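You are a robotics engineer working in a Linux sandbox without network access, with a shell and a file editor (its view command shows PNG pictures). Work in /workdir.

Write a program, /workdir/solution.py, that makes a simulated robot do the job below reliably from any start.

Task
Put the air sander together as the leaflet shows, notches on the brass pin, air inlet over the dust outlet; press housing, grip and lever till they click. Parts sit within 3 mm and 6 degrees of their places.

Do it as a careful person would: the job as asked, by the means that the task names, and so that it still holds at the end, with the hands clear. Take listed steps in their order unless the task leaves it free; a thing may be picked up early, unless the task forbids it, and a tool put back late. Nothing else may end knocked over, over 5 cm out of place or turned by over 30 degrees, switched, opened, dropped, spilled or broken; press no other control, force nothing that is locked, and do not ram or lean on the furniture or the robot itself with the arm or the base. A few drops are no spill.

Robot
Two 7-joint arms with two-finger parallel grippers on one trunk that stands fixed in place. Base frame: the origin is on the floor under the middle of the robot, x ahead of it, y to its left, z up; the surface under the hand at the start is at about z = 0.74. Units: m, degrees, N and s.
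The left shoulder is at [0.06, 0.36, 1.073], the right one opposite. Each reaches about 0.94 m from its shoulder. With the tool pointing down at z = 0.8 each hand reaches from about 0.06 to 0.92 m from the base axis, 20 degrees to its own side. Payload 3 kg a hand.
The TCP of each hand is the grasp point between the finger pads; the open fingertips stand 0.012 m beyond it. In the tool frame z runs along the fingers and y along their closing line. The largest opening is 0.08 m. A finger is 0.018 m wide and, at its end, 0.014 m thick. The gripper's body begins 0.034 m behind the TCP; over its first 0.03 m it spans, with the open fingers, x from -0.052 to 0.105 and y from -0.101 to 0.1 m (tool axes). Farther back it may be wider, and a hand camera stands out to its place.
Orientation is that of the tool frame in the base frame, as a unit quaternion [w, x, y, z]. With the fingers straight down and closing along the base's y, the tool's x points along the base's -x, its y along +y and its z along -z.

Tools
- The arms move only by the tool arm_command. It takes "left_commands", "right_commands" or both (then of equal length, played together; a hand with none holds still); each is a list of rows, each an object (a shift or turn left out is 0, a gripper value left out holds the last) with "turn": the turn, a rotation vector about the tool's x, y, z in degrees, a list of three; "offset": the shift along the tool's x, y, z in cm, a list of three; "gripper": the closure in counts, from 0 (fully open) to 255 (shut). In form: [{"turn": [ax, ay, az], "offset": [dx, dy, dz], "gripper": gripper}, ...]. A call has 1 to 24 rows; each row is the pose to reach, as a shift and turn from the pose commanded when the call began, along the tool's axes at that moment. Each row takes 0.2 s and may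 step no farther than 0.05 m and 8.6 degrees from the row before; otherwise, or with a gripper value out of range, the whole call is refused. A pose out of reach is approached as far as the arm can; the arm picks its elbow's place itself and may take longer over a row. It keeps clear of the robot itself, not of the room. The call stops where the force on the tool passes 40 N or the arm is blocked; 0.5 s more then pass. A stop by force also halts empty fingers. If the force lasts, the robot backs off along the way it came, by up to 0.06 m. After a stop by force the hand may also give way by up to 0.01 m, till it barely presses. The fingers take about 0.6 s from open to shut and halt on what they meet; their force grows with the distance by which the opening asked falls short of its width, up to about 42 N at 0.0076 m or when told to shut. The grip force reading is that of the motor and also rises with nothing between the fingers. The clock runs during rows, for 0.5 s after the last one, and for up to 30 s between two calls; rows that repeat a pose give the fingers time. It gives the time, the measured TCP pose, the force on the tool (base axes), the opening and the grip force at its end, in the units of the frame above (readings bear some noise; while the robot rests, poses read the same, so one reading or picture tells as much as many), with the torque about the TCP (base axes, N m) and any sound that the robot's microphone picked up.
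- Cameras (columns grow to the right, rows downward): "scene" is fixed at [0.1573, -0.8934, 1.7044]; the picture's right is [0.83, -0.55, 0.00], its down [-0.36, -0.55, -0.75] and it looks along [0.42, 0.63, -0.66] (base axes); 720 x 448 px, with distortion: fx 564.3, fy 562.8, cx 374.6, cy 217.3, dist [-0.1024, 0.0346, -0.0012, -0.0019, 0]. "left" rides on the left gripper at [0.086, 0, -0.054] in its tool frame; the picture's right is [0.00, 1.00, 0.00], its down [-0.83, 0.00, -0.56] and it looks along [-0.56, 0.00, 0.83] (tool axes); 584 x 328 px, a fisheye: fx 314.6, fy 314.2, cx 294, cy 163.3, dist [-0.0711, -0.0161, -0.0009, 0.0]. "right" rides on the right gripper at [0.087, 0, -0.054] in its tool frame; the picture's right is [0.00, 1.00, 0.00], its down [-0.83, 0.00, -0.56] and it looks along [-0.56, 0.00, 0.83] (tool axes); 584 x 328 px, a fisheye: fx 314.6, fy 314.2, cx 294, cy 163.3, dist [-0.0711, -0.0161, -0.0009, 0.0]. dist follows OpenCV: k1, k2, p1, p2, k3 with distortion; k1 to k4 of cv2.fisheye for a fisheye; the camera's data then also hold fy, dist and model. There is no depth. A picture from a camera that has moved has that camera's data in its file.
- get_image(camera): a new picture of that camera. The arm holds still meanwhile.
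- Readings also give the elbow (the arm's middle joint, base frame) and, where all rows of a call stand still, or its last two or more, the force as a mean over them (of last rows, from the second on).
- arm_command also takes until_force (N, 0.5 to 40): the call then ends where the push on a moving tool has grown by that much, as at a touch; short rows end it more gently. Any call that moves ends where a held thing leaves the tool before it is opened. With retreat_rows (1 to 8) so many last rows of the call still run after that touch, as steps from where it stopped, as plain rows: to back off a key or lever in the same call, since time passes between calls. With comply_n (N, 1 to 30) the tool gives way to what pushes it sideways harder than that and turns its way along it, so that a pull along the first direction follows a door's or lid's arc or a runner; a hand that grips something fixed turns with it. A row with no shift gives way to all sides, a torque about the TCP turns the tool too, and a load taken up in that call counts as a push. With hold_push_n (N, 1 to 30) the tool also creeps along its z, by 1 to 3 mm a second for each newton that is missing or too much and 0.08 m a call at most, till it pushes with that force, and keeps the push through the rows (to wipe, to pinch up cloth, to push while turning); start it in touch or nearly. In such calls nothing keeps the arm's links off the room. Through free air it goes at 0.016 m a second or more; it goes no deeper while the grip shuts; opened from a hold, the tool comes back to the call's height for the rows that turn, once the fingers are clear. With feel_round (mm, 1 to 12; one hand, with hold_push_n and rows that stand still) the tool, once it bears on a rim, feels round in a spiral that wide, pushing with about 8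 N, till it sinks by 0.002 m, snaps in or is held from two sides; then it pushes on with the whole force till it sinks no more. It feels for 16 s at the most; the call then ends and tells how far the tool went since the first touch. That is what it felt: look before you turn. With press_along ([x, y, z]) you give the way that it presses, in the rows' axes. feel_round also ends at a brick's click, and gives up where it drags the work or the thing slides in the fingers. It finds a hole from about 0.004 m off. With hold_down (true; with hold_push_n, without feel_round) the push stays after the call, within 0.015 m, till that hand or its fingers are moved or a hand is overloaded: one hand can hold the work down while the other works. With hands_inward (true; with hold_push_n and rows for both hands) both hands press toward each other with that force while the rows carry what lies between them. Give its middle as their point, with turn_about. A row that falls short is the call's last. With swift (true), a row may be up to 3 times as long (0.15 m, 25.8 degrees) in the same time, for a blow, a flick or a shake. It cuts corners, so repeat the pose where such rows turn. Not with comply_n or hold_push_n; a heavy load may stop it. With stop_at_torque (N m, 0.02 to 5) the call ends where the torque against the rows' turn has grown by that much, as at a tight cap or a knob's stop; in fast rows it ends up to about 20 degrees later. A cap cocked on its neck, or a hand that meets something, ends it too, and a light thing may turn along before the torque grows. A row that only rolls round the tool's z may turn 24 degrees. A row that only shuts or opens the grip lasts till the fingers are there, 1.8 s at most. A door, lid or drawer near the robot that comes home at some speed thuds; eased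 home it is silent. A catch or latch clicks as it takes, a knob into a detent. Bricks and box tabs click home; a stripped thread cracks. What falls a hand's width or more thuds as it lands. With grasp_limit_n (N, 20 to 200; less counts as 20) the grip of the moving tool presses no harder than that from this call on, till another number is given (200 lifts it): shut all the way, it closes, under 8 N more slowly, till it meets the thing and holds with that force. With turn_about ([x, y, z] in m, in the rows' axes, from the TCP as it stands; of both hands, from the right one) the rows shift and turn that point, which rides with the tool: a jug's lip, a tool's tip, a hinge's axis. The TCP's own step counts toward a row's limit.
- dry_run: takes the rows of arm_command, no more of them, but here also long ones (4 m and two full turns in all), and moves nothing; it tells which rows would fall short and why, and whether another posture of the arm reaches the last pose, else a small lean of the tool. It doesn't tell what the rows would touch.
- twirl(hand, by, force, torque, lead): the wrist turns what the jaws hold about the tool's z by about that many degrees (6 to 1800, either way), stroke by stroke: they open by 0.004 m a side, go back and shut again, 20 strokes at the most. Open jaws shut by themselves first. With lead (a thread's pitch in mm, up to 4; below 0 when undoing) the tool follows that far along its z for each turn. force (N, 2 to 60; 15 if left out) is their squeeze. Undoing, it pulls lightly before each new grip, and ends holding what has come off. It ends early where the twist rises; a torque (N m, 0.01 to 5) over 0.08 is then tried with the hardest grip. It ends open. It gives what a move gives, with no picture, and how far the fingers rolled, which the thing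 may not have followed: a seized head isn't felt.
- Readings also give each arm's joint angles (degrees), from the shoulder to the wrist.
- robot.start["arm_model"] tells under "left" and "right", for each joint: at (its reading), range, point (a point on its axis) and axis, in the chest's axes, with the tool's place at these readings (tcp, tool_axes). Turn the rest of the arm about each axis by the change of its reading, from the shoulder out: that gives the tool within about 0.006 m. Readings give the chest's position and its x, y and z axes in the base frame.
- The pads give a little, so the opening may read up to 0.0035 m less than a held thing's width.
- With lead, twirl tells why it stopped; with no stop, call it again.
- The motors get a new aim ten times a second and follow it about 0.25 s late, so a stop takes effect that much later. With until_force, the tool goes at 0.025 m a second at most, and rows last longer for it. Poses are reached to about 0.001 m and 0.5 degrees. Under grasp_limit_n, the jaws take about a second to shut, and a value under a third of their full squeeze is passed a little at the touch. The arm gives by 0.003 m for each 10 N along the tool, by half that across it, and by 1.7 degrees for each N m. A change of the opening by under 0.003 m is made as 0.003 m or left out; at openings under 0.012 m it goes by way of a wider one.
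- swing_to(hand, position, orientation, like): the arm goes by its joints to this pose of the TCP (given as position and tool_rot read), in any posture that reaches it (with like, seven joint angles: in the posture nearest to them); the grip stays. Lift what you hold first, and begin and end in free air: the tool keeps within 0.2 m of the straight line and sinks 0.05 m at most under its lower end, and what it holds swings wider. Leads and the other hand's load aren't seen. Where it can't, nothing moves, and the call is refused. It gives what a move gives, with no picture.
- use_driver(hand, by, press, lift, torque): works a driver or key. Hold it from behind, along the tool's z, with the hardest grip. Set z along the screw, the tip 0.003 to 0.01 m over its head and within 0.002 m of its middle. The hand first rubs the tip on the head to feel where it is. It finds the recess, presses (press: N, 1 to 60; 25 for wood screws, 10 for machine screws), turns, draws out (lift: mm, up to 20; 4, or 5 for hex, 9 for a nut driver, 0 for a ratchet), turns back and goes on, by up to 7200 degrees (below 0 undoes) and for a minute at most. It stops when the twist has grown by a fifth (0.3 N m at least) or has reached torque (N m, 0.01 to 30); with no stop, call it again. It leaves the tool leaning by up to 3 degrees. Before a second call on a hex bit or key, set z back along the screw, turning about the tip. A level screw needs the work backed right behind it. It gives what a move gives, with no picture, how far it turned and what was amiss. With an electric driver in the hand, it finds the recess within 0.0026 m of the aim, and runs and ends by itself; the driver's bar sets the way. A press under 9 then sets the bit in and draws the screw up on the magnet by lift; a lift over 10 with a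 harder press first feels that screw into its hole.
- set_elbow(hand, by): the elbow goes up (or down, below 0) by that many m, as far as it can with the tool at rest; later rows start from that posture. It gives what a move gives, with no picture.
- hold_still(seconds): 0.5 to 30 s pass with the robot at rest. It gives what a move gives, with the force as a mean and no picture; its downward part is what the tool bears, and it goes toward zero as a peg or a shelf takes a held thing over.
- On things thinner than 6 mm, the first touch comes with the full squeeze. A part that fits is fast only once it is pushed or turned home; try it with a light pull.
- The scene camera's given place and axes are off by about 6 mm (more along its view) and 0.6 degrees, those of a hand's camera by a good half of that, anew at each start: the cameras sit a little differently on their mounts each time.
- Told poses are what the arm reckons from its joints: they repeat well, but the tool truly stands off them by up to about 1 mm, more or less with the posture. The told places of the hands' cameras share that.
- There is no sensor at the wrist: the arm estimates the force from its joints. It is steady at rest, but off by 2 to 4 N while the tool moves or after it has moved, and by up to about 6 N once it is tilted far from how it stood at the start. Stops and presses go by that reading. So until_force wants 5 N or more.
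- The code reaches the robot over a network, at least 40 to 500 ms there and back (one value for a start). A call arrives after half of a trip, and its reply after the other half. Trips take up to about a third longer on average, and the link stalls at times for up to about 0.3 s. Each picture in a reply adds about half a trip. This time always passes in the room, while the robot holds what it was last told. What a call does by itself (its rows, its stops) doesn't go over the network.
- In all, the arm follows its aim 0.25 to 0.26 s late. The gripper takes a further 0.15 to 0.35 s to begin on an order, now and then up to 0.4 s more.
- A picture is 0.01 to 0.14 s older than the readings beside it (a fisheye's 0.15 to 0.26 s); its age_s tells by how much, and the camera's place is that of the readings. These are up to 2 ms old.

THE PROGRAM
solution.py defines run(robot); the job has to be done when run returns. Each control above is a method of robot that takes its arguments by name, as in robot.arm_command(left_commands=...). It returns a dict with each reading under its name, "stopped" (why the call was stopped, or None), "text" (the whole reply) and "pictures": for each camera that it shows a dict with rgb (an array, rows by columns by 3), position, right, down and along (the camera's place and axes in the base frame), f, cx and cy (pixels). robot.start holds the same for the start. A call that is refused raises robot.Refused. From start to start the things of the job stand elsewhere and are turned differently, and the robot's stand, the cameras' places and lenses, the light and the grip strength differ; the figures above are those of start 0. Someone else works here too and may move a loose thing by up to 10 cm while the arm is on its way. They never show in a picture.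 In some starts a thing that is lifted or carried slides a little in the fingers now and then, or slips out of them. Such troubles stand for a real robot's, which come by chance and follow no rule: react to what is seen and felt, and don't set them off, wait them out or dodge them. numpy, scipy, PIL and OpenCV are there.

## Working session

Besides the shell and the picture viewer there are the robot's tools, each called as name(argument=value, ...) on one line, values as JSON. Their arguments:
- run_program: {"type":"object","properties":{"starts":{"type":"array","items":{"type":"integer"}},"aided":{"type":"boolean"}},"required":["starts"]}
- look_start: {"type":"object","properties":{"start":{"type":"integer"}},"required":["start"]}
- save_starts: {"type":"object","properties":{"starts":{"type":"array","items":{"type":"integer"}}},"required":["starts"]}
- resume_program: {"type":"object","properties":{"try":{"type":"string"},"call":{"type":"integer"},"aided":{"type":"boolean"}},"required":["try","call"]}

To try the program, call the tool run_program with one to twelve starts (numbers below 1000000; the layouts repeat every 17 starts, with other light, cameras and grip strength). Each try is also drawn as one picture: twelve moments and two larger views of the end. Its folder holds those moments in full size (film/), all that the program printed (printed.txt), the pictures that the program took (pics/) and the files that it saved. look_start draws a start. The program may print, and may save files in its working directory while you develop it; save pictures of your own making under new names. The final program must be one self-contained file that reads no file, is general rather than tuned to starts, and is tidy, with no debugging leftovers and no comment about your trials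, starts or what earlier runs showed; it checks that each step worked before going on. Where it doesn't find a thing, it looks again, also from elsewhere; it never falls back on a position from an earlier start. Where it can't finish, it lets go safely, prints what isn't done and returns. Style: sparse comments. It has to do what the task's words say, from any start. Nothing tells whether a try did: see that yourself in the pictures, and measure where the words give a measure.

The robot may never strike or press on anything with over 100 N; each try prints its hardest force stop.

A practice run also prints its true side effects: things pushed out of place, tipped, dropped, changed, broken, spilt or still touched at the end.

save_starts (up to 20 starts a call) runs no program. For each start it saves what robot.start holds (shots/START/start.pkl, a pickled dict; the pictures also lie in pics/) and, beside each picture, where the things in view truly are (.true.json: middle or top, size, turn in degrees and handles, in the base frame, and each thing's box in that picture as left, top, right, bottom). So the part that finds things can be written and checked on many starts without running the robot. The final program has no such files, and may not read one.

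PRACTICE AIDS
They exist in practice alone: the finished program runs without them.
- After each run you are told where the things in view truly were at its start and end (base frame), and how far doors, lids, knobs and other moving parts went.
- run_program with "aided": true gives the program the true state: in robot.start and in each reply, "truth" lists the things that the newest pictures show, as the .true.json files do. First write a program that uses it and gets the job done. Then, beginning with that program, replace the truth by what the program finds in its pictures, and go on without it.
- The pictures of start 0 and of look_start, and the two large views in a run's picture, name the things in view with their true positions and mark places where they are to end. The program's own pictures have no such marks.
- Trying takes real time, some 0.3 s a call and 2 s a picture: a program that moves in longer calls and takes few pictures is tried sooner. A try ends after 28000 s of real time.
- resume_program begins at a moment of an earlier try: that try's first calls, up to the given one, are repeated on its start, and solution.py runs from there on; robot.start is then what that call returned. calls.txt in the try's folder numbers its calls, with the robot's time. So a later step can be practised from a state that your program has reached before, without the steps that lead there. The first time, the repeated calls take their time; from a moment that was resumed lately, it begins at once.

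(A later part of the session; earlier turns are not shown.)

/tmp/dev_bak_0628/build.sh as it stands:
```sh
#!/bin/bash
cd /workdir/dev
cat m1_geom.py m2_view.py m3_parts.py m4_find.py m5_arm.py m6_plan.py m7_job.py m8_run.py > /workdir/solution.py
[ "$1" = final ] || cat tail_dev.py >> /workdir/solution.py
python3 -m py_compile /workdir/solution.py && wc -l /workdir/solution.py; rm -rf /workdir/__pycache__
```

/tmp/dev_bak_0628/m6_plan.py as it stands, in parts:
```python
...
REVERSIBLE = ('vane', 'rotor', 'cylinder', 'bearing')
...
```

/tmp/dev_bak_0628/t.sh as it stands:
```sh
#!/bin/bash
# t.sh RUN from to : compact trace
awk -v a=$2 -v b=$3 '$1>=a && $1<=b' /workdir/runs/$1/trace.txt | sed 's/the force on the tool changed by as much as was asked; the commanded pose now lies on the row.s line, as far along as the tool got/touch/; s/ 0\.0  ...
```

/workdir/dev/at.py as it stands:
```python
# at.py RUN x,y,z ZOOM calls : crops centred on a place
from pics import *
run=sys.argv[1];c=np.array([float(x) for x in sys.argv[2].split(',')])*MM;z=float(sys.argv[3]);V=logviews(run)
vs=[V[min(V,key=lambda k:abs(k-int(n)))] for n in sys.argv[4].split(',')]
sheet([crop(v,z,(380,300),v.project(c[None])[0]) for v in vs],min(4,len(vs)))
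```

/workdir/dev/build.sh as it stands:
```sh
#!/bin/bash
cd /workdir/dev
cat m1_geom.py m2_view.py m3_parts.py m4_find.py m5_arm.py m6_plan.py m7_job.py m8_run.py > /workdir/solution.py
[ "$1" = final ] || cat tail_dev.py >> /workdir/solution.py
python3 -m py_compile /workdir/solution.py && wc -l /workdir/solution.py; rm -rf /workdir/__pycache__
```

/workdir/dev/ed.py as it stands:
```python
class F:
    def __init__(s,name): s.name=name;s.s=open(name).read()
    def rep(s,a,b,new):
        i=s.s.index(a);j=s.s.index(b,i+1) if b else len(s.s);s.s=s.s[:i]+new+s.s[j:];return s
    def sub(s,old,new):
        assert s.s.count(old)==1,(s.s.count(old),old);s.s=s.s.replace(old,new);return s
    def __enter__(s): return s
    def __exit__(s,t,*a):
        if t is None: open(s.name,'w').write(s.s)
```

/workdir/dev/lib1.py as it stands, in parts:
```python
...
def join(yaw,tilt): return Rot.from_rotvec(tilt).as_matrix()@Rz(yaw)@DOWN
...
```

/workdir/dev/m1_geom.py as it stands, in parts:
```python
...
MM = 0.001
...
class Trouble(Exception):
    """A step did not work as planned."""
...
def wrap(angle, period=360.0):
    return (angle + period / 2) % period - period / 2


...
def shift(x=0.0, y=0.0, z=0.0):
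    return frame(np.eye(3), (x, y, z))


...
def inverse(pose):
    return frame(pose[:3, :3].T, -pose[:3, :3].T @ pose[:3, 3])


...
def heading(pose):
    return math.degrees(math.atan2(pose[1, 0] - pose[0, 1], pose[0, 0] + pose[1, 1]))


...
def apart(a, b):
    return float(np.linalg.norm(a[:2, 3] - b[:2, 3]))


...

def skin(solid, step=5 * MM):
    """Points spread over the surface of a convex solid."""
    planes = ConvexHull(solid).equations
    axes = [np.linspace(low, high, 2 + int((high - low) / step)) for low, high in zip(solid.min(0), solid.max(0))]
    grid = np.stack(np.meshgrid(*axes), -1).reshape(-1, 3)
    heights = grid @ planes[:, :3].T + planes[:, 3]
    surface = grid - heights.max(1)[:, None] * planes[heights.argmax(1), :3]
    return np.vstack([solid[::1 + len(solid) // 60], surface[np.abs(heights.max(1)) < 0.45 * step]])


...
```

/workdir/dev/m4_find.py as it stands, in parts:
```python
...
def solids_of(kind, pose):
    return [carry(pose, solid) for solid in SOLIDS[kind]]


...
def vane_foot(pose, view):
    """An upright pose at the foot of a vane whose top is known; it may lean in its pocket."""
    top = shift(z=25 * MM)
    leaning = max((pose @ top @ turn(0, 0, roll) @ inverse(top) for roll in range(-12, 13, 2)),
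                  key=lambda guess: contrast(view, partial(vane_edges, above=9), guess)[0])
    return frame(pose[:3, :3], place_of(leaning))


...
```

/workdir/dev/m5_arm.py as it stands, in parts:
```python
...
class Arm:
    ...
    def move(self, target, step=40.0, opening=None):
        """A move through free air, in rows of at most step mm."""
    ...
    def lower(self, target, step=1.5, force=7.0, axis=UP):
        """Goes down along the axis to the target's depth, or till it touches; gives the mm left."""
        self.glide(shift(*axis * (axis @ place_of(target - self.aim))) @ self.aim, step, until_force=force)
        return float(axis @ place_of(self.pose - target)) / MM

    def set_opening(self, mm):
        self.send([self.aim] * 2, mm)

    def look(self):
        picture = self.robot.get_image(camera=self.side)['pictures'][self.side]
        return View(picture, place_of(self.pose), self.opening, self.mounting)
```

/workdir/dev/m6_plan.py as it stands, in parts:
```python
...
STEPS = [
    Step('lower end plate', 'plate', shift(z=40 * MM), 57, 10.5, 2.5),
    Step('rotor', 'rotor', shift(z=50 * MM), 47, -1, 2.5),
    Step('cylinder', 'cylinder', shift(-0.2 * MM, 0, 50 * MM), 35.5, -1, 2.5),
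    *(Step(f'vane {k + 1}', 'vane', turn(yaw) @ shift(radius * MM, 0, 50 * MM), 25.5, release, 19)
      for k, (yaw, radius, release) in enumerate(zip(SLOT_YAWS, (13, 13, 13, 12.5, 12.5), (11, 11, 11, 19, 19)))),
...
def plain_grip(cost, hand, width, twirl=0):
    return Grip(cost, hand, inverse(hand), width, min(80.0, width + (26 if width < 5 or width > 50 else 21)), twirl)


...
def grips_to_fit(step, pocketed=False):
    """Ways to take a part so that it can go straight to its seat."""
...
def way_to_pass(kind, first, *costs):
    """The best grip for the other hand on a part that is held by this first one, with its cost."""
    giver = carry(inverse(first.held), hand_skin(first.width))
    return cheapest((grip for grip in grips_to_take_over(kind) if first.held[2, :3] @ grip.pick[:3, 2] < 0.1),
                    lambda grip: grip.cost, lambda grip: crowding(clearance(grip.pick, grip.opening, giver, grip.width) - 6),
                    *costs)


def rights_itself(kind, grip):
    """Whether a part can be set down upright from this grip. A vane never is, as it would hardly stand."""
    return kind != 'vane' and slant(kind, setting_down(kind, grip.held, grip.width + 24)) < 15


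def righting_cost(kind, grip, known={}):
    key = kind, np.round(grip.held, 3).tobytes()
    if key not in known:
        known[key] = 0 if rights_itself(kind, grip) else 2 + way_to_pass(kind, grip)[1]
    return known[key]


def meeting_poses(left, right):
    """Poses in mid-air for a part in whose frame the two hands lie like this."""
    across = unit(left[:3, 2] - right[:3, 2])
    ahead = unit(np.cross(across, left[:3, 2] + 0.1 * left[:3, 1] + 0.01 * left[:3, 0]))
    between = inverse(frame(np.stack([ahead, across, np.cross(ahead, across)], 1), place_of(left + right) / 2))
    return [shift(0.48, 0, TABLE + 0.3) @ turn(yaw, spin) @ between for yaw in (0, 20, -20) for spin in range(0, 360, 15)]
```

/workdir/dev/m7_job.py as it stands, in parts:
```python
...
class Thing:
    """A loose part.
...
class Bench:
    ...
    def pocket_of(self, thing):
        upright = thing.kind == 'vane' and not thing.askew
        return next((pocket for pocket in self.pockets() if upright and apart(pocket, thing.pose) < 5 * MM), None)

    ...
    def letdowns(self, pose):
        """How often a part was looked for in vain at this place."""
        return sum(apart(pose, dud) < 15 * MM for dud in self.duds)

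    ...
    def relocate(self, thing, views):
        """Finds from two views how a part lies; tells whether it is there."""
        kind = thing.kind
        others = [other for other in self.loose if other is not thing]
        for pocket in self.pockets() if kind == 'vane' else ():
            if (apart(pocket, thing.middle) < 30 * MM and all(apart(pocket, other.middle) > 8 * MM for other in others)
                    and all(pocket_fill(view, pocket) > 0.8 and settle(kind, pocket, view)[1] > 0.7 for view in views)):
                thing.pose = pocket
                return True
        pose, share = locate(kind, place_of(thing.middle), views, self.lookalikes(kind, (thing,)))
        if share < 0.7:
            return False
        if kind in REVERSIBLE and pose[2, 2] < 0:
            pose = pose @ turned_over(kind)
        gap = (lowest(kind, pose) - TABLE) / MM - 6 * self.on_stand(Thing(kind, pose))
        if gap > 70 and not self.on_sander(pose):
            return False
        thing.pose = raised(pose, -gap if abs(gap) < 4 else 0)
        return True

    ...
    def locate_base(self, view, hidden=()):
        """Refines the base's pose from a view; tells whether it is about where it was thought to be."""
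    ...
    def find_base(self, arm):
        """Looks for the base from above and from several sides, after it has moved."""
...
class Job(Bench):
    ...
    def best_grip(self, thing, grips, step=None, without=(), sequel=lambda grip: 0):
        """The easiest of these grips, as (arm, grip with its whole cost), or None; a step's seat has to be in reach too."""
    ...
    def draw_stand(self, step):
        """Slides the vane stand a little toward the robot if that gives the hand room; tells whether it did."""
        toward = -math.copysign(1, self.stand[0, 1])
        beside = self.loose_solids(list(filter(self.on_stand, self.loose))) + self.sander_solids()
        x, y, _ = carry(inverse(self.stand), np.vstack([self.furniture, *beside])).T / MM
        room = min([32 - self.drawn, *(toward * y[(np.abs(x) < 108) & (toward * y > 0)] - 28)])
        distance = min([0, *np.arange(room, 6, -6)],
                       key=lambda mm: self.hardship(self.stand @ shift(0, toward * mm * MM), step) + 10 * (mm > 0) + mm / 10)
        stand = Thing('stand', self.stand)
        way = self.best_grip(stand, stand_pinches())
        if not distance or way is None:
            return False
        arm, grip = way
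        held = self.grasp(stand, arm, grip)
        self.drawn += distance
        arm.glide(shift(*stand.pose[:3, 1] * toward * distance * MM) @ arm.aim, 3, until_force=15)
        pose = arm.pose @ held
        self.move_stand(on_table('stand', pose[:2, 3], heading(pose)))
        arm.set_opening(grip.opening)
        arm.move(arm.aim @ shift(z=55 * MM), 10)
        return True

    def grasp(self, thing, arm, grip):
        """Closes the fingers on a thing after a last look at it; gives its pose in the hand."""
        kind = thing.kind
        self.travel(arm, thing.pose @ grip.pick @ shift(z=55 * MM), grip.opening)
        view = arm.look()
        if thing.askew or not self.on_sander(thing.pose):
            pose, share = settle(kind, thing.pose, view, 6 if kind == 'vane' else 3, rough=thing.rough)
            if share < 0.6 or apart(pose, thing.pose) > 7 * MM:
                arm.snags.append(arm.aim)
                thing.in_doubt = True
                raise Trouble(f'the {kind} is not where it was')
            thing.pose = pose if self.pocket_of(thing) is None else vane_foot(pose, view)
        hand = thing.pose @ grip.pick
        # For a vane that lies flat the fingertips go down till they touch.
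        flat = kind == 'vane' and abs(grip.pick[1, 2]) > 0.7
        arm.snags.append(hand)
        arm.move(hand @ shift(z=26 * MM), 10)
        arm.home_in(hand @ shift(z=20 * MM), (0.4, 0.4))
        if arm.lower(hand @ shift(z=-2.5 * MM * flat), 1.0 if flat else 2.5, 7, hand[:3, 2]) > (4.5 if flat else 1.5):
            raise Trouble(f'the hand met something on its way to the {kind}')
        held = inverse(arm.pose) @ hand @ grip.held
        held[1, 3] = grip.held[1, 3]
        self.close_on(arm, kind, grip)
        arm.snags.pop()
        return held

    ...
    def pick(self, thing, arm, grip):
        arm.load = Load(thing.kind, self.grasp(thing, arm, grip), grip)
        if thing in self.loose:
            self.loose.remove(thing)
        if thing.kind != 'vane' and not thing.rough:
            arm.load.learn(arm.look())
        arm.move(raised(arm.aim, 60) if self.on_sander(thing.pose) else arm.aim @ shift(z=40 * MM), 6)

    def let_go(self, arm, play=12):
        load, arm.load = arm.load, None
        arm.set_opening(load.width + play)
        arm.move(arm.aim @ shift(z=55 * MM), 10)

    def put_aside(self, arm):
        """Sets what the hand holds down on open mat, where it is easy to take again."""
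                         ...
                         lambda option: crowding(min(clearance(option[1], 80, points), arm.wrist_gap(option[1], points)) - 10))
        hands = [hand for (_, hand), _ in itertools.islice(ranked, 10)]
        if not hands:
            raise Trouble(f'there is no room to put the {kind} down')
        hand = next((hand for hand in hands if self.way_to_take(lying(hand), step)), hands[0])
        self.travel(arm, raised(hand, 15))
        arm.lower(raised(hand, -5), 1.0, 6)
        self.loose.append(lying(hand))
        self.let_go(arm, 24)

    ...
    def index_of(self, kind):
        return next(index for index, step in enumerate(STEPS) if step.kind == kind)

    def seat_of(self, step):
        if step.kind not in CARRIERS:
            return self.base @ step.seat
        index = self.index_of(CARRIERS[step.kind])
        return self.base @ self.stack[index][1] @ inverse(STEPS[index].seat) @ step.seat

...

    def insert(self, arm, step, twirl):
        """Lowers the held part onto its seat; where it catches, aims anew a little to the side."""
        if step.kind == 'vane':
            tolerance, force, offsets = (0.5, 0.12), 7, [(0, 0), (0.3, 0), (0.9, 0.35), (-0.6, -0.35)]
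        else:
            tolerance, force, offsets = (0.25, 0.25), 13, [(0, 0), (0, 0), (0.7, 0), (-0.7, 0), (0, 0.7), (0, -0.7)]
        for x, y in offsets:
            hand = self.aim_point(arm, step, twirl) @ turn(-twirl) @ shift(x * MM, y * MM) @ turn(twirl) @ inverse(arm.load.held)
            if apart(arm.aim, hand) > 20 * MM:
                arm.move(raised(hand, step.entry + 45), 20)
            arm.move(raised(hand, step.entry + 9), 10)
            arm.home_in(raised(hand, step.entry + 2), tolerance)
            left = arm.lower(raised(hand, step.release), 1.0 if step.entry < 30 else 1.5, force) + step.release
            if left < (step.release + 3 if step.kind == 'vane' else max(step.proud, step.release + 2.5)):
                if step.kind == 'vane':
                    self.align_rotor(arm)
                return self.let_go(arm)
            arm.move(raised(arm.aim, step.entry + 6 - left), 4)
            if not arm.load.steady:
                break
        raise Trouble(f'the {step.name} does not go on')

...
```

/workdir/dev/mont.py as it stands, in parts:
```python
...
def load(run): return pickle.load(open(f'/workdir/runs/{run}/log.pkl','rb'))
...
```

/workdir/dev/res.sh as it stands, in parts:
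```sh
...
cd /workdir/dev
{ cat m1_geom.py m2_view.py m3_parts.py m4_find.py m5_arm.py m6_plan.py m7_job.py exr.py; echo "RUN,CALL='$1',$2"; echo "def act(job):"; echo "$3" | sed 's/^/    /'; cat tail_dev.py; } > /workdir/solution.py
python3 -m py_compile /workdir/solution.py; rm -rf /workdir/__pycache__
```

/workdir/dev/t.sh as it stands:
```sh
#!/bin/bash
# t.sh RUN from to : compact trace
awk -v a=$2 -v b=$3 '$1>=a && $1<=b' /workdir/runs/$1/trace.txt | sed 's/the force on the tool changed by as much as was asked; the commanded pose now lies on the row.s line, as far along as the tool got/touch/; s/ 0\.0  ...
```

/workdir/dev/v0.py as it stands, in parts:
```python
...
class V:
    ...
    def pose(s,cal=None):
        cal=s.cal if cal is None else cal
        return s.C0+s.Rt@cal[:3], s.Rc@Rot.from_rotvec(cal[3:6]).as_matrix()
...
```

```bash
cd /workdir/dev; mkdir -p bak; cp m*.py bak/; cat > e1.py <<'EOF'
from ed import F
with F('m7_job.py') as f:
    f.sub("""            if share < 0.6 or apart(pose, thing.pose) > 7 * MM:
                arm.snags.append(arm.aim)
                thing.in_doubt = True
                raise Trouble(f'the {kind} is not where it was')
            thing.pose = pose if self.pocket_of(thing) is None else vane_foot(pose, view)
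""","""            if share < (0.45 if thing.askew else 0.55) or apart(pose, thing.pose) > 7 * MM:
                arm.snags.append(arm.aim)
                thing.in_doubt = True
                raise Trouble(f'the {kind} is not where it was')
            thing.pose = pose if self.pocket_of(thing) is None else vane_foot(pose, view)
        else:
            seat = inverse(self.base) @ thing.pose
            if not self.locate_base(view, solids_of(kind, thing.pose)):
                arm.snags.append(arm.aim)
                self.find_base(arm)
                raise Trouble('the base is not where it was')
            thing.pose = self.base @ seat
""")
    f.sub("""        if arm.lower(hand @ shift(z=-2.5 * MM * flat), 1.0 if flat else 2.5, 7, hand[:3, 2]) > (4.5 if flat else 1.5):
""","""        left = arm.lower(hand @ shift(z=-2.5 * MM * flat), 1.0 if flat else 2.5, 7, hand[:3, 2])
        if left > (4.5 if flat else 3 if thing.rough and kind != 'vane' else 1.5):
""")
    f.sub("""        if share < 0.7:
            return False
        if kind in REVERSIBLE and pose[2, 2] < 0:""","""        if share < (0.58 if kind == 'housing' or self.letdowns(thing.middle) else 0.7):
            return False
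        if kind in REVERSIBLE and pose[2, 2] < 0:""")
    f.sub("""    def insert(self, arm, step, twirl):
""",'''    def align_cylinder(self):
        """Pinches the cylinder, which can swing about the pin, into line with the end plates."""
        step = STEPS[self.index_of('cylinder')]
        cylinder = Thing(step.kind, self.seat_of(step))
        way = self.best_grip(cylinder, [grip for grip in grips_to_fit(step) if abs(wrap(heading(grip.pick), 180)) < 35])
        if way is not None:
            arm, grip = way
            self.grasp(cylinder, arm, grip)
            self.release(arm, grip.opening)

    def insert(self, arm, step, twirl):
''')
    f.sub("""        arm, grip = way
        self.pick(thing, arm, grip)
        if thing.rough:""","""        arm, grip = way
        if step.kind == 'housing' and not (self.brought or thing.rough):
            self.align_cylinder()
        self.pick(thing, arm, grip)
        if thing.rough:""")
    f.sub("""    def let_go(self, arm, play=12):
        load, arm.load = arm.load, None
        arm.set_opening(load.width + play)
        arm.move(arm.aim @ shift(z=55 * MM), 10)

""","")
    f.sub("""        arm.set_opening(grip.opening)
        arm.move(arm.aim @ shift(z=55 * MM), 10)
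        return True
""","""        arm.let_go(grip.opening)
        return True
""")
    f.sub("self.release(arm, grip.opening)","arm.let_go(grip.opening)")
    f.sub("self.let_go(arm, 24)","arm.let_go(arm.load.width + 24)")
    f.sub("return self.let_go(arm)","return arm.let_go(arm.load.width + 12)")
    f.sub("""        else:
            tolerance, force, offsets = (0.25, 0.25), 13, [(0, 0), (0, 0), (0.7, 0), (-0.7, 0), (0, 0.7), (0, -0.7)]""",
"""        else:
            tolerance, force, offsets = (0.25, 0.25), 13, [(0, 0), (0, 0), (0, 0.8), (0, -0.8), (0.8, 0), (-0.8, 0)]""")
with F('m5_arm.py') as f:
    f.sub("""    def look(self):""","""    def let_go(self, opening):
        self.load = None
        self.set_opening(opening)
        self.move(self.aim @ shift(z=55 * MM), 10)

    def look(self):""")
with F('m6_plan.py') as f:
    f.rep("def righting_cost(","def meeting_poses(",'''def righting_cost(kind, grip):
    return cost_of_righting(kind, tuple(np.round(grip.held, 4).ravel()), grip.width)


@lru_cache(maxsize=None)
def cost_of_righting(kind, held, width):
    grip = plain_grip(0, inverse(np.reshape(held, (4, 4))), width)
    return 0 if rights_itself(kind, grip) else 2 + way_to_pass(kind, grip)[1]


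''')
with F('m1_geom.py') as f:
    f.sub("\n\n\n\ndef skin","\n\n\ndef skin")
EOF
python3 e1.py; grep -n "let_go" *.py | grep -v "^e[0-9]" | head -20; cat n2.py; cat n1.py
```

```text
m5_arm.py:189:    def let_go(self, opening):
m7_job.py:503:        arm.let_go(grip.opening)
m7_job.py:592:        arm.let_go(arm.load.width + 24)
m7_job.py:685:            arm.let_go(grip.opening)
m7_job.py:703:                return arm.let_go(arm.load.width + 12)
st.py:12:        if '> let_go' in l and kind: A[kind].append(tries);kind=None
from n1 import *
for run in sys.argv[1:]:
    V=logviews(run);T=open(f'../runs/{run}/trace.txt').read().split('\n');seen=set()
    for i,l in enumerate(T):
        m=re.match(r'\s*(\d+)\s+> relocate (\w+)\[(\S+) (\S+) (\S+) \| (\S+) (\S+) (\S+)\] \(view(\d+) view(\d+)\)',l)
        if not m: continue
        kind=m[2];vs=[V[int(m[9])],V[int(m[10])]];pose=shift(*[float(m[k])*MM for k in (3,4,5)])@turn(*[float(m[k]) for k in (6,7,8)]);mid=place_of(pose@middle_of(kind))
        tr=[c for v in vs for c in truths(v,kind) if np.linalg.norm(c-mid)<.05]
        if not tr or (kind,tuple(np.round(tr[0],3))) in seen: continue
        seen.add((kind,tuple(np.round(tr[0],3))))
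        J=jobat(V,vs[1]);th=min([t for t in J.loose if t.kind==kind],key=lambda t:apart(t.middle,shift(*mid)))
        p,s=locate(kind,mid,vs,J.lookalikes(kind,(th,)))
        old=[x for x in T[i:i+8] if ' locate ' in x]
        print(run[4:],m[1],kind,'true',np.round(tr[0]*1e3),'new',None if p is None else re.sub(r'\.\d+','',show(p))+f' {s:.2f} gap{(lowest(kind,p)-TABLE)*1e3:.1f}','old',re.sub(r'\.\d+ ',' ',old[0].split('->')[1]) if old else '',flush=True)
from p1 import *
from pics import logviews
import sys,re
NAME={'plate':'end plate','rotor':'rotor','cylinder':'cylinder','vane':'vane','bearing':'bearing','housing':'housing','grip':'palm grip','lever':'throttle'}
def jobat(V,v):
    J=Job(Fake());S=[x for x in V.values() if x.tag=='prepare/survey'];first=[x for x in V.values() if x.n>S[-1].n and x.loose][0]
    L={l['n']:l for l in pickle.load(open(f'/workdir/runs/{v.run}/log.pkl','rb')) if l['kind']=='pic'}
    J.base=v.base;J.loose=[Thing(k,p) for k,p in first.loose];J.map_bench(S)
    J.stack=v.stack;J.loose=[Thing(k,p) for k,p in v.loose];J.stand=L[v.n]['stand'];return J
def truths(v,kind): return [np.array(t['centre']) for t in v.truth or [] if NAME[kind] in t['name'] and 'stand' not in t['name'] and not(kind=='rotor' and 'vane' in t['name'])]
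if __name__=='__main__':
  for run in sys.argv[1:]:
    V=logviews(run);T=open(f'../runs/{run}/trace.txt').read().split('\n');last=None
    for l in T:
        m=re.match(r'\s*(\d+)\s+> search (\w+) \[(.*)\]',l)
        if not m: continue
        n,kind=int(m[1]),m[2];near=np.array([float(x) for x in m[3].split()])
        vs=[v for k,v in V.items() if k>n][:2]
        if len(vs)<2 or not all('search' in v.tag for v in vs): continue
        J=jobat(V,vs[0])
        if J.missing(kind)<=0: continue
        known=[t.middle[:3,3] for t in J.loose if t.kind==kind]+[(J.base@s@middle_of(k))[:3,3] for k,s in J.stack if k==kind]
        tr=[c for v in vs for c in truths(v,kind) if all(np.linalg.norm(c-k)>.012 for k in known)]
        key=(kind,tuple(np.round(tr[0],2)) if tr else None)
        if key==last: continue
        last=key;t0=time.time()
        tall=J.furniture[J.furniture[:,2]>TABLE+20*MM]
        H=[s for s in hunches(kind,vs,J.lookalikes(kind),near,J.base) if not np.any((np.abs(tall[:,1]-s[1])<8*MM)&(tall[:,0]<s[0]+5*MM))]
        print(run,n,kind,'true',np.round(tr[0],3) if tr else None,'hunch dist',[round(np.linalg.norm(h-tr[0])*1e3) if tr else np.round(h,2) for h in H[:6]],len(H),f'{time.time()-t0:.1f}s',flush=True)
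```

```bash
cd /workdir/dev; ./t.sh 023_start17 455 500 | head -50; python3 at.py 023_start17 742,-278,746 6 467 471 475 479 483 487 2>&1 | tail -3
```

```text
 463 > follow_hunches vane (view456 view459 view463)
 463 hunches vane [[742, -279, 750]]
 463 > inspect vane[742.20 -266.58 750.48 | 0.0 0.0 90.0]
 471 > relocate vane[742.20 -266.58 750.48 | 0.0 0.0 90.0] (view467 view471)
 471 locate vane -> ([756.28 -279.14 746.30 | 88.0 -4.6 -77.0] 0.68)
 471 = relocate -> False
 475 > relocate vane[742.20 -266.58 750.48 | 0.0 0.0 90.0] (view471 view475)
 475 locate vane -> ([730.83 -284.39 752.56 | 112.9 18.1 103.1] 0.72)
 475 = relocate -> True
 475 = follow_hunches -> True
 475 > inspect vane[753.95 -276.56 747.17 | 112.9 18.1 -76.9]
 483 > relocate vane[753.95 -276.56 747.17 | 112.9 18.1 -76.9] (view479 view483)
 483 locate vane -> ([756.47 -278.58 747.37 | -88.9 0.0 90.0] 0.62)
 483 = relocate -> False
 487 > relocate vane[753.95 -276.56 747.17 | 112.9 18.1 -76.9] (view483 view487)
 487 locate vane -> ([729.37 -282.03 749.52 | 98.4 0.0 90.0] 0.65)
 487 = relocate -> False
 487 > search vane
 499 > follow_hunches vane (view492 view495 view499)
 499 hunches vane [[742, -279, 750]]
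 499 > inspect vane[742.27 -266.72 749.92 | 0.0 0.0 90.0]
```

View /workdir/dev/a.png

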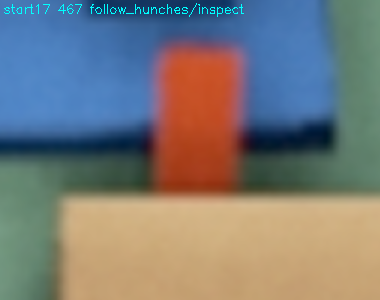

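```bash
cd /workdir/dev; cat > fin.py <<'EOF'
import pickle,sys,numpy as np
for run in sys.argv[1:2]:
    L=pickle.load(open(f'../runs/{run}/log.pkl','rb'))
    P=[l for l in L if l['kind']=='pic' and l['truth']]
    best={}
    for l in P:
        T=l['truth'];b=[t for t in T if t['name']=='sander base']
        if not b or l['base'] is None: continue
        b=b[0];yaw=np.radians(b['yaw']);R=np.array([[np.cos(yaw),-np.sin(yaw)],[np.sin(yaw),np.cos(yaw)]])
        axis=np.array(b['centre'][:2])-R@[0.0117,0]
        G={}
        for t in T:
            if 'centre' not in t or t['name']=='sander base': continue
            d=(np.array(t['centre'][:2])-axis)@R*1e3
            if np.linalg.norm(d)<50 and t['centre'][2]>0.77:
                G.setdefault(t['name'],[]).append((round(t['centre'][2]*1e3-740),round(d[0]),round(d[1]),round((t['yaw']-b['yaw']+180)%360-180),t['tilt']))
        for k,v in G.items():
            if len(v)>=len(best.get(k,(0,[]))[1]): best[k]=(l['n'],sorted(v))
    print(run,'last',P[-1]['n'])
    for k,(n,v) in best.items(): print('  ',k[-14:],n,' '.join(f'z{a} ({b},{c}) {d}/{e}' for a,b,c,d,e in v))
EOF
python3 fin.py 023_start20; python3 fin.py 023_start25; ./build.sh
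```

```text
023_start20 last 929
   end plate 929 z45 (0,-1) 2/0 z81 (0,-1) -2/0
   slotted rotor 929 z63 (1,0) 146/0
   motor cylinder 827 z63 (0,0) 4/0
   rotor vane 507 z63 (-10,7) -37/0 z63 (3,12) -109/0 z63 (4,-13) 107/180 z63 (12,0) -1/0 z132 (-11,-7) 35/0
   ball bearing 827 z90 (0,-1) 54/0
   sander housing 929 z74 (29,0) 0/0
   palm grip 929 z102 (0,-1) -112/0
   throttle lever 929 z111 (22,0) -1/4
023_start25 last 835
   end plate 835 z45 (0,0) 0/0 z81 (-1,1) -1/0
   slotted rotor 835 z63 (-1,0) 2/0
   motor cylinder 835 z63 (-1,0) 0/0
   rotor vane 835 z63 (-11,-9) 38/0 z63 (-10,7) -34/0 z63 (3,11) -106/0 z63 (4,-12) -70/0 z63 (12,0) 0/0
   ball bearing 835 z91 (0,0) 111/0
   sander housing 835 z74 (28,0) 1/0
   palm grip 835 z102 (0,0) -88/0
   throttle lever 835 z111 (21,0) 0/4
2339 /workdir/solution.py
```

run_program(starts=[51,52,53,54,55,56,57,58,59,60,61,62], aided=true)

```text
start 51: the program ran to its end; ended at 1202 s after 667 calls; force stops 0; side effects: none; picture: runs/024_start51/film.png
truly, at the start (base frame, m): sander base middle [0.656, -0.051, 0.788], turned -99.0 degrees; end plate middle [0.563, 0.099, 0.745], turned -100.0 degrees; end plate middle [0.541, 0.342, 0.745], turned 62.0 degrees; motor cylinder middle [0.654, 0.23, 0.753], turned -79.0 degrees; slotted rotor middle [0.746, 0.102, 0.753], turned -36.0 degrees; rotor vane middle [0.789, -0.114, 0.759], turned -89.0 degrees; rotor vane middle [0.79, -0.154, 0.759], turned -89.0 degrees; rotor vane middle [0.791, -0.194, 0.759], turned -89.0 degrees; rotor vane middle [0.792, -0.234, 0.759], turned -89.0 degrees; rotor vane middle [0.792, -0.274, 0.759], turned -89.0 degrees; ball bearing middle [0.737, 0.24, 0.744], turned 42.0 degrees; sander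 housing middle [0.502, -0.186, 0.774], turned 83.0 degrees; palm grip middle [0.802, 0.321, 0.749], turned 60.0 degrees; throttle lever middle [0.832, -0.37, 0.746], turned 162.0 degrees; lever rest middle [0.7, -0.285, 0.747], turned -90.0 degrees; vane stand middle [0.791, -0.194, 0.747], turned -89.0 degrees
truly, at the end (base frame, m): sander base middle [0.657, -0.051, 0.788], turned -100.0 degrees; sander housing middle [0.655, -0.068, 0.814], turned -98.0 degrees; palm grip middle [0.659, -0.039, 0.842], turned 52.0 degrees; throttle lever middle [0.656, -0.061, 0.852], turned -98.0 degrees
the fingers missed the cylinder
the vane has slipped out of the fingers
the sander is assembled
calls 667 clock 1201.6

start 52: the program ran to its end; ended at 905 s after 532 calls; force stops 0; side effects: none; picture: runs/024_start52/film.png
truly, at the start (base frame, m): sander base middle [0.404, 0.088, 0.788], turned 85.0 degrees; end plate middle [0.752, 0.33, 0.745], turned 152.0 degrees; end plate middle [0.583, 0.157, 0.745], turned -105.0 degrees; motor cylinder middle [0.482, 0.285, 0.753], turned 42.0 degrees; slotted rotor middle [0.725, 0.231, 0.753], turned -118.0 degrees; rotor vane middle [0.671, -0.01, 0.759], turned -85.0 degrees; rotor vane middle [0.674, -0.05, 0.759], turned -85.0 degrees; rotor vane middle [0.677, -0.09, 0.759], turned -85.0 degrees; rotor vane middle [0.681, -0.13, 0.759], turned -85.0 degrees; rotor vane middle [0.684, -0.17, 0.759], turned -85.0 degrees; ball bearing middle [0.408, 0.255, 0.744], turned -19.0 degrees; sander housing middle [0.424, -0.199, 0.774], turned -107.0 degrees; palm grip middle [0.61, 0.336, 0.749], turned 19.0 degrees; throttle lever middle [0.652, -0.332, 0.746], turned 0.0 degrees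; lever rest middle [0.6, -0.235, 0.747], turned -90.0 degrees; vane stand middle [0.677, -0.09, 0.747], turned -85.0 degrees
truly, at the end (base frame, m): sander base middle [0.405, 0.088, 0.788], turned 85.0 degrees; sander housing middle [0.407, 0.105, 0.814], turned 84.0 degrees; palm grip middle [0.404, 0.076, 0.842], turned -31.0 degrees; throttle lever middle [0.406, 0.098, 0.852], turned 84.0 degrees
the sander is assembled
calls 532 clock 905.1

start 53: the program ran to its end; ended at 952 s after 549 calls; force stops 0; side effects: none; picture: runs/024_start53/film.png
truly, at the start (base frame, m): sander base middle [0.495, -0.155, 0.788], turned -135.0 degrees; end plate middle [0.376, 0.228, 0.745], turned -152.0 degrees; end plate middle [0.626, 0.077, 0.745], turned -8.0 degrees; motor cylinder middle [0.392, 0.05, 0.753], turned -110.0 degrees; slotted rotor middle [0.592, -0.014, 0.753], turned 92.0 degrees; rotor vane middle [0.701, -0.225, 0.759], turned -92.0 degrees; rotor vane middle [0.699, -0.265, 0.759], turned -92.0 degrees; rotor vane middle [0.698, -0.305, 0.759], turned -92.0 degrees; rotor vane middle [0.697, -0.345, 0.759], turned -92.0 degrees; rotor vane middle [0.695, -0.385, 0.759], turned -92.0 degrees; ball bearing middle [0.519, 0.029, 0.744], turned 36.0 degrees; sander housing middle [0.426, -0.353, 0.774], turned 62.0 degrees; palm grip middle [0.731, 0.105, 0.749], turned 139.0 degrees; throttle lever middle [0.673, -0.125, 0.746], turned -157.0 degrees; lever rest middle [0.6, -0.385, 0.747], turned -90.0 degrees; vane stand middle [0.698, -0.305, 0.747], turned -92.0 degrees
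truly, at the end (base frame, m): sander base middle [0.495, -0.155, 0.788], turned -135.0 degrees; sander housing middle [0.484, -0.167, 0.814], turned -135.0 degrees; palm grip middle [0.504, -0.147, 0.842], turned 95.0 degrees; throttle lever middle [0.488, -0.163, 0.852], turned -135.0 degrees; lever rest middle [0.6, -0.385, 0.747], turned -90.0 degrees
the sander is assembled
calls 549 clock 951.5

start 54: the program ran to its end; ended at 997 s after 593 calls; force stops 0; side effects: none; picture: runs/024_start54/film.png
truly, at the start (base frame, m): sander base middle [0.507, 0.096, 0.788], turned -49.0 degrees; end plate middle [0.799, 0.306, 0.745], turned -41.0 degrees; end plate middle [0.565, 0.25, 0.745], turned -25.0 degrees; motor cylinder middle [0.646, 0.044, 0.753], turned 97.0 degrees; slotted rotor middle [0.485, 0.319, 0.753], turned 104.0 degrees; rotor vane middle [0.751, -0.129, 0.759], turned -89.0 degrees; rotor vane middle [0.751, -0.169, 0.759], turned -89.0 degrees; rotor vane middle [0.751, -0.209, 0.759], turned -89.0 degrees; rotor vane middle [0.752, -0.249, 0.759], turned -89.0 degrees; rotor vane middle [0.752, -0.289, 0.759], turned -89.0 degrees; ball bearing middle [0.639, 0.131, 0.744], turned 48.0 degrees; sander housing middle [0.7, -0.04, 0.774], turned -4.0 degrees; palm grip middle [0.741, 0.212, 0.749], turned -156.0 degrees; throttle lever middle [0.614, -0.204, 0.746], turned 101.0 degrees; lever rest middle [0.65, -0.285, 0.747], turned -90.0 degrees; vane stand middle [0.751, -0.209, 0.747], turned -89.0 degrees
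truly, at the end (base frame, m): sander base middle [0.504, 0.098, 0.788], turned -46.0 degrees; sander housing middle [0.516, 0.086, 0.814], turned -46.0 degrees; palm grip middle [0.496, 0.106, 0.842], turned -167.0 degrees; throttle lever middle [0.512, 0.091, 0.852], turned -46.0 degrees
the cylinder does not go on
the grip is not where it was
the sander is assembled
calls 593 clock 997.3

start 55: the program ran to its end; ended at 937 s after 555 calls; force stops 0; side effects: none; picture: runs/024_start55/film.png
truly, at the start (base frame, m): sander base middle [0.422, 0.061, 0.788], turned 167.0 degrees; end plate middle [0.794, 0.375, 0.745], turned -135.0 degrees; end plate middle [0.484, 0.425, 0.745], turned -61.0 degrees; motor cylinder middle [0.555, 0.32, 0.753], turned -99.0 degrees; slotted rotor middle [0.69, 0.153, 0.753], turned -17.0 degrees; rotor vane middle [0.661, 0.003, 0.759], turned -120.0 degrees; rotor vane middle [0.641, -0.031, 0.759], turned -120.0 degrees; rotor vane middle [0.621, -0.066, 0.759], turned -120.0 degrees; rotor vane middle [0.601, -0.101, 0.759], turned -120.0 degrees; rotor vane middle [0.582, -0.136, 0.759], turned -120.0 degrees; ball bearing middle [0.631, 0.21, 0.744], turned 143.0 degrees; sander housing middle [0.375, -0.119, 0.774], turned -162.0 degrees; palm grip middle [0.69, 0.312, 0.749], turned 5.0 degrees; throttle lever middle [0.683, -0.245, 0.746], turned -11.0 degrees; lever rest middle [0.6, -0.235, 0.747], turned -90.0 degrees; vane stand middle [0.621, -0.066, 0.747], turned -120.0 degrees
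truly, at the end (base frame, m): sander base middle [0.422, 0.061, 0.788], turned 167.0 degrees; sander housing middle [0.406, 0.065, 0.814], turned 166.0 degrees; palm grip middle [0.434, 0.059, 0.842], turned -9.0 degrees; throttle lever middle [0.413, 0.064, 0.852], turned 167.0 degrees
the cylinder is not where it was
the cylinder has slipped out of the fingers
the sander is assembled
calls 555 clock 936.6

start 56: the program ran to its end; ended at 1002 s after 590 calls; force stops 0; side effects: none; picture: runs/024_start56/film.png
truly, at the start (base frame, m): sander base middle [0.511, 0.048, 0.788], turned -85.0 degrees; end plate middle [0.712, 0.266, 0.745], turned -48.0 degrees; end plate middle [0.696, 0.445, 0.745], turned -6.0 degrees; motor cylinder middle [0.778, 0.179, 0.753], turned 28.0 degrees; slotted rotor middle [0.643, 0.176, 0.753], turned 172.0 degrees; rotor vane middle [0.802, -0.06, 0.759], turned -92.0 degrees; rotor vane middle [0.801, -0.1, 0.759], turned -92.0 degrees; rotor vane middle [0.799, -0.14, 0.759], turned -92.0 degrees; rotor vane middle [0.798, -0.18, 0.759], turned -92.0 degrees; rotor vane middle [0.796, -0.22, 0.759], turned -92.0 degrees; ball bearing middle [0.633, 0.263, 0.744], turned -158.0 degrees; sander housing middle [0.725, 0.068, 0.774], turned 88.0 degrees; palm grip middle [0.543, 0.2, 0.749], turned 13.0 degrees; throttle lever middle [0.64, 0.044, 0.746], turned -105.0 degrees; lever rest middle [0.7, -0.235, 0.747], turned -90.0 degrees; vane stand middle [0.799, -0.14, 0.747], turned -92.0 degrees
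truly, at the end (base frame, m): sander base middle [0.511, 0.048, 0.788], turned -85.0 degrees; sander housing middle [0.513, 0.031, 0.814], turned -84.0 degrees; palm grip middle [0.51, 0.06, 0.842], turned 18.0 degrees; throttle lever middle [0.512, 0.038, 0.852], turned -84.0 degrees
the hand met something on its way to the lever
the sander is assembled
calls 590 clock 1002.1

start 57: the program ran to its end; ended at 1127 s after 689 calls; force stops 0; side effects: none; picture: runs/024_start57/film.png
truly, at the start (base frame, m): sander base middle [0.653, 0.038, 0.788], turned -84.0 degrees; end plate middle [0.768, 0.02, 0.745], turned -166.0 degrees; end plate middle [0.492, 0.168, 0.745], turned 178.0 degrees; motor cylinder middle [0.734, 0.191, 0.753], turned 32.0 degrees; slotted rotor middle [0.587, 0.179, 0.753], turned -70.0 degrees; rotor vane middle [0.83, -0.053, 0.759], turned -88.0 degrees; rotor vane middle [0.831, -0.093, 0.759], turned -88.0 degrees; rotor vane middle [0.832, -0.133, 0.759], turned -88.0 degrees; rotor vane middle [0.833, -0.173, 0.759], turned -88.0 degrees; rotor vane middle [0.834, -0.213, 0.759], turned -88.0 degrees; ball bearing middle [0.713, 0.377, 0.744], turned -119.0 degrees; sander housing middle [0.705, -0.126, 0.774], turned -108.0 degrees; palm grip middle [0.832, 0.316, 0.749], turned -171.0 degrees; throttle lever middle [0.575, -0.202, 0.746], turned -104.0 degrees; lever rest middle [0.75, -0.235, 0.747], turned -90.0 degrees; vane stand middle [0.832, -0.133, 0.747], turned -88.0 degrees
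truly, at the end (base frame, m): sander base middle [0.654, 0.038, 0.788], turned -84.0 degrees; sander housing middle [0.655, 0.021, 0.814], turned -85.0 degrees; palm grip middle [0.653, 0.05, 0.842], turned 150.0 degrees; throttle lever middle [0.655, 0.028, 0.852], turned -85.0 degrees
the vane has slid in the fingers
the sander is assembled
calls 689 clock 1126.7

start 58: the program ran to its end; ended at 894 s after 531 calls; force stops 0; side effects: none; picture: runs/024_start58/film.png
truly, at the start (base frame, m): sander base middle [0.529, -0.007, 0.788], turned 4.0 degrees; end plate middle [0.542, 0.243, 0.745], turned 11.0 degrees; end plate middle [0.522, 0.114, 0.745], turned 76.0 degrees; motor cylinder middle [0.677, 0.107, 0.753], turned 123.0 degrees; slotted rotor middle [0.675, 0.266, 0.753], turned -123.0 degrees; rotor vane middle [0.793, -0.157, 0.759], turned -82.0 degrees; rotor vane middle [0.798, -0.197, 0.759], turned -82.0 degrees; rotor vane middle [0.804, -0.237, 0.759], turned -82.0 degrees; rotor vane middle [0.81, -0.276, 0.759], turned -82.0 degrees; rotor vane middle [0.816, -0.316, 0.759], turned -82.0 degrees; ball bearing middle [0.753, 0.138, 0.744], turned 29.0 degrees; sander housing middle [0.549, -0.181, 0.774], turned 152.0 degrees; palm grip middle [0.587, 0.392, 0.749], turned 93.0 degrees; throttle lever middle [0.673, 0.02, 0.746], turned -114.0 degrees; lever rest middle [0.7, -0.285, 0.747], turned -90.0 degrees; vane stand middle [0.804, -0.237, 0.747], turned -82.0 degrees
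truly, at the end (base frame, m): sander base middle [0.53, -0.008, 0.788], turned 4.0 degrees; sander housing middle [0.546, -0.007, 0.814], turned 4.0 degrees; palm grip middle [0.518, -0.009, 0.842], turned 98.0 degrees; throttle lever middle [0.54, -0.007, 0.852], turned 4.0 degrees
the plate has slipped out of the fingers
the sander is assembled
calls 531 clock 893.8

start 59: the program ran to its end; ended at 1078 s after 674 calls; force stops 0; side effects: none; picture: runs/024_start59/film.png
truly, at the start (base frame, m): sander base middle [0.63, 0.027, 0.788], turned -73.0 degrees; end plate middle [0.37, 0.348, 0.745], turned 38.0 degrees; end plate middle [0.441, 0.155, 0.745], turned -171.0 degrees; motor cylinder middle [0.496, 0.071, 0.753], turned 149.0 degrees; slotted rotor middle [0.581, -0.178, 0.753], turned -72.0 degrees; rotor vane middle [0.682, -0.108, 0.759], turned -90.0 degrees; rotor vane middle [0.682, -0.148, 0.759], turned -90.0 degrees; rotor vane middle [0.682, -0.188, 0.759], turned -90.0 degrees; rotor vane middle [0.683, -0.228, 0.759], turned -90.0 degrees; rotor vane middle [0.683, -0.268, 0.759], turned -90.0 degrees; ball bearing middle [0.584, 0.423, 0.744], turned 67.0 degrees; sander housing middle [0.412, 0.022, 0.774], turned 88.0 degrees; palm grip middle [0.571, 0.303, 0.749], turned -135.0 degrees; throttle lever middle [0.727, -0.386, 0.746], turned 20.0 degrees; lever rest middle [0.6, -0.285, 0.747], turned -90.0 degrees; vane stand middle [0.682, -0.188, 0.747], turned -90.0 degrees
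truly, at the end (base frame, m): sander base middle [0.608, 0.099, 0.788], turned -73.0 degrees; sander housing middle [0.613, 0.082, 0.814], turned -73.0 degrees; palm grip middle [0.605, 0.11, 0.842], turned -162.0 degrees; throttle lever middle [0.611, 0.089, 0.852], turned -73.0 degrees; lever rest middle [0.6, -0.285, 0.747], turned -90.0 degrees
the base is not where it was
the rotor has slipped out of the fingers
the vane has slid in the fingers
the sander is assembled
calls 674 clock 1078.2

start 60: the program ran to its end; ended at 924 s after 530 calls; force stops 0; side effects: none; picture: runs/024_start60/film.png
truly, at the start (base frame, m): sander base middle [0.531, -0.077, 0.788], turned -85.0 degrees; end plate middle [0.503, 0.184, 0.745], turned 126.0 degrees; end plate middle [0.411, 0.241, 0.745], turned 82.0 degrees; motor cylinder middle [0.691, -0.043, 0.753], turned -9.0 degrees; slotted rotor middle [0.669, 0.117, 0.753], turned 26.0 degrees; rotor vane middle [0.689, -0.188, 0.759], turned -88.0 degrees; rotor vane middle [0.69, -0.228, 0.759], turned -88.0 degrees; rotor vane middle [0.692, -0.268, 0.759], turned -88.0 degrees; rotor vane middle [0.693, -0.308, 0.759], turned -88.0 degrees; rotor vane middle [0.695, -0.348, 0.759], turned -88.0 degrees; ball bearing middle [0.576, 0.246, 0.744], turned -126.0 degrees; sander housing middle [0.572, -0.234, 0.774], turned 130.0 degrees; palm grip middle [0.583, 0.08, 0.749], turned 148.0 degrees; throttle lever middle [0.777, -0.31, 0.746], turned -13.0 degrees; lever rest middle [0.6, -0.335, 0.747], turned -90.0 degrees; vane stand middle [0.692, -0.268, 0.747], turned -88.0 degrees
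truly, at the end (base frame, m): sander base middle [0.532, -0.076, 0.788], turned -85.0 degrees; end plate middle [0.531, -0.064, 0.821], turned -85.0 degrees; end plate middle [0.531, -0.064, 0.785], turned -85.0 degrees; motor cylinder middle [0.531, -0.064, 0.803], turned -83.0 degrees; ball bearing middle [0.531, -0.064, 0.831], turned -166.0 degrees; sander housing middle [0.534, -0.093, 0.814], turned -85.0 degrees; palm grip middle [0.531, -0.064, 0.842], turned 153.0 degrees; throttle lever middle [0.533, -0.086, 0.852], turned -85.0 degrees; lever rest middle [0.6, -0.335, 0.747], turned -90.0 degrees
the sander is assembled
calls 530 clock 924.0

start 61: the program ran to its end; ended at 1140 s after 722 calls; force stops 0; side effects: none; picture: runs/024_start61/film.png
truly, at the start (base frame, m): sander base middle [0.474, 0.075, 0.788], turned -162.0 degrees; end plate middle [0.522, 0.235, 0.745], turned 128.0 degrees; end plate middle [0.634, 0.304, 0.745], turned 8.0 degrees; motor cylinder middle [0.72, 0.318, 0.753], turned -93.0 degrees; slotted rotor middle [0.395, 0.372, 0.753], turned 9.0 degrees; rotor vane middle [0.679, -0.028, 0.759], turned -85.0 degrees; rotor vane middle [0.683, -0.068, 0.759], turned -85.0 degrees; rotor vane middle [0.687, -0.108, 0.759], turned -85.0 degrees; rotor vane middle [0.69, -0.148, 0.759], turned -85.0 degrees; rotor vane middle [0.694, -0.188, 0.759], turned -85.0 degrees; ball bearing middle [0.675, 0.401, 0.744], turned -149.0 degrees; sander housing middle [0.682, 0.1, 0.774], turned -100.0 degrees; palm grip middle [0.549, 0.425, 0.749], turned 107.0 degrees; throttle lever middle [0.669, -0.279, 0.746], turned 80.0 degrees; lever rest middle [0.6, -0.235, 0.747], turned -90.0 degrees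; vane stand middle [0.687, -0.108, 0.747], turned -85.0 degrees
truly, at the end (base frame, m): sander base middle [0.474, 0.075, 0.788], turned -162.0 degrees; end plate middle [0.486, 0.078, 0.785], turned -163.0 degrees; end plate middle [0.486, 0.078, 0.821], turned -162.0 degrees; motor cylinder middle [0.486, 0.078, 0.803], turned -162.0 degrees; ball bearing middle [0.486, 0.077, 0.836], turned -179.0 degrees; sander housing middle [0.682, 0.1, 0.774], turned -100.0 degrees; palm grip middle [0.549, 0.425, 0.749], turned 107.0 degrees; throttle lever middle [0.669, -0.279, 0.746], turned 80.0 degrees
no bearing can be found
not fitted: bearing, housing, palm grip, lever
calls 722 clock 1139.7

start 62: the program ran to its end; ended at 1026 s after 541 calls; force stops 0; side effects: none; picture: runs/024_start62/film.png
truly, at the start (base frame, m): sander base middle [0.552, 0.019, 0.788], turned 27.0 degrees; end plate middle [0.818, 0.286, 0.745], turned 91.0 degrees; end plate middle [0.46, 0.153, 0.745], turned 172.0 degrees; motor cylinder middle [0.688, 0.259, 0.753], turned 97.0 degrees; slotted rotor middle [0.642, 0.156, 0.753], turned 120.0 degrees; rotor vane middle [0.774, -0.01, 0.759], turned -73.0 degrees; rotor vane middle [0.786, -0.048, 0.759], turned -73.0 degrees; rotor vane middle [0.797, -0.086, 0.759], turned -73.0 degrees; rotor vane middle [0.809, -0.125, 0.759], turned -73.0 degrees; rotor vane middle [0.821, -0.163, 0.759], turned -73.0 degrees; ball bearing middle [0.704, 0.166, 0.744], turned 154.0 degrees; sander housing middle [0.479, -0.123, 0.774], turned -172.0 degrees; palm grip middle [0.587, 0.407, 0.749], turned 143.0 degrees; throttle lever middle [0.871, -0.332, 0.746], turned 38.0 degrees; lever rest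 middle [0.7, -0.285, 0.747], turned -90.0 degrees; vane stand middle [0.797, -0.086, 0.747], turned -73.0 degrees
truly, at the end (base frame, m): sander base middle [0.552, 0.017, 0.788], turned 27.0 degrees; sander housing middle [0.567, 0.025, 0.814], turned 26.0 degrees; palm grip middle [0.541, 0.012, 0.842], turned 79.0 degrees; throttle lever middle [0.561, 0.022, 0.852], turned 27.0 degrees
the sander is assembled
calls 541 clock 1026.2
```

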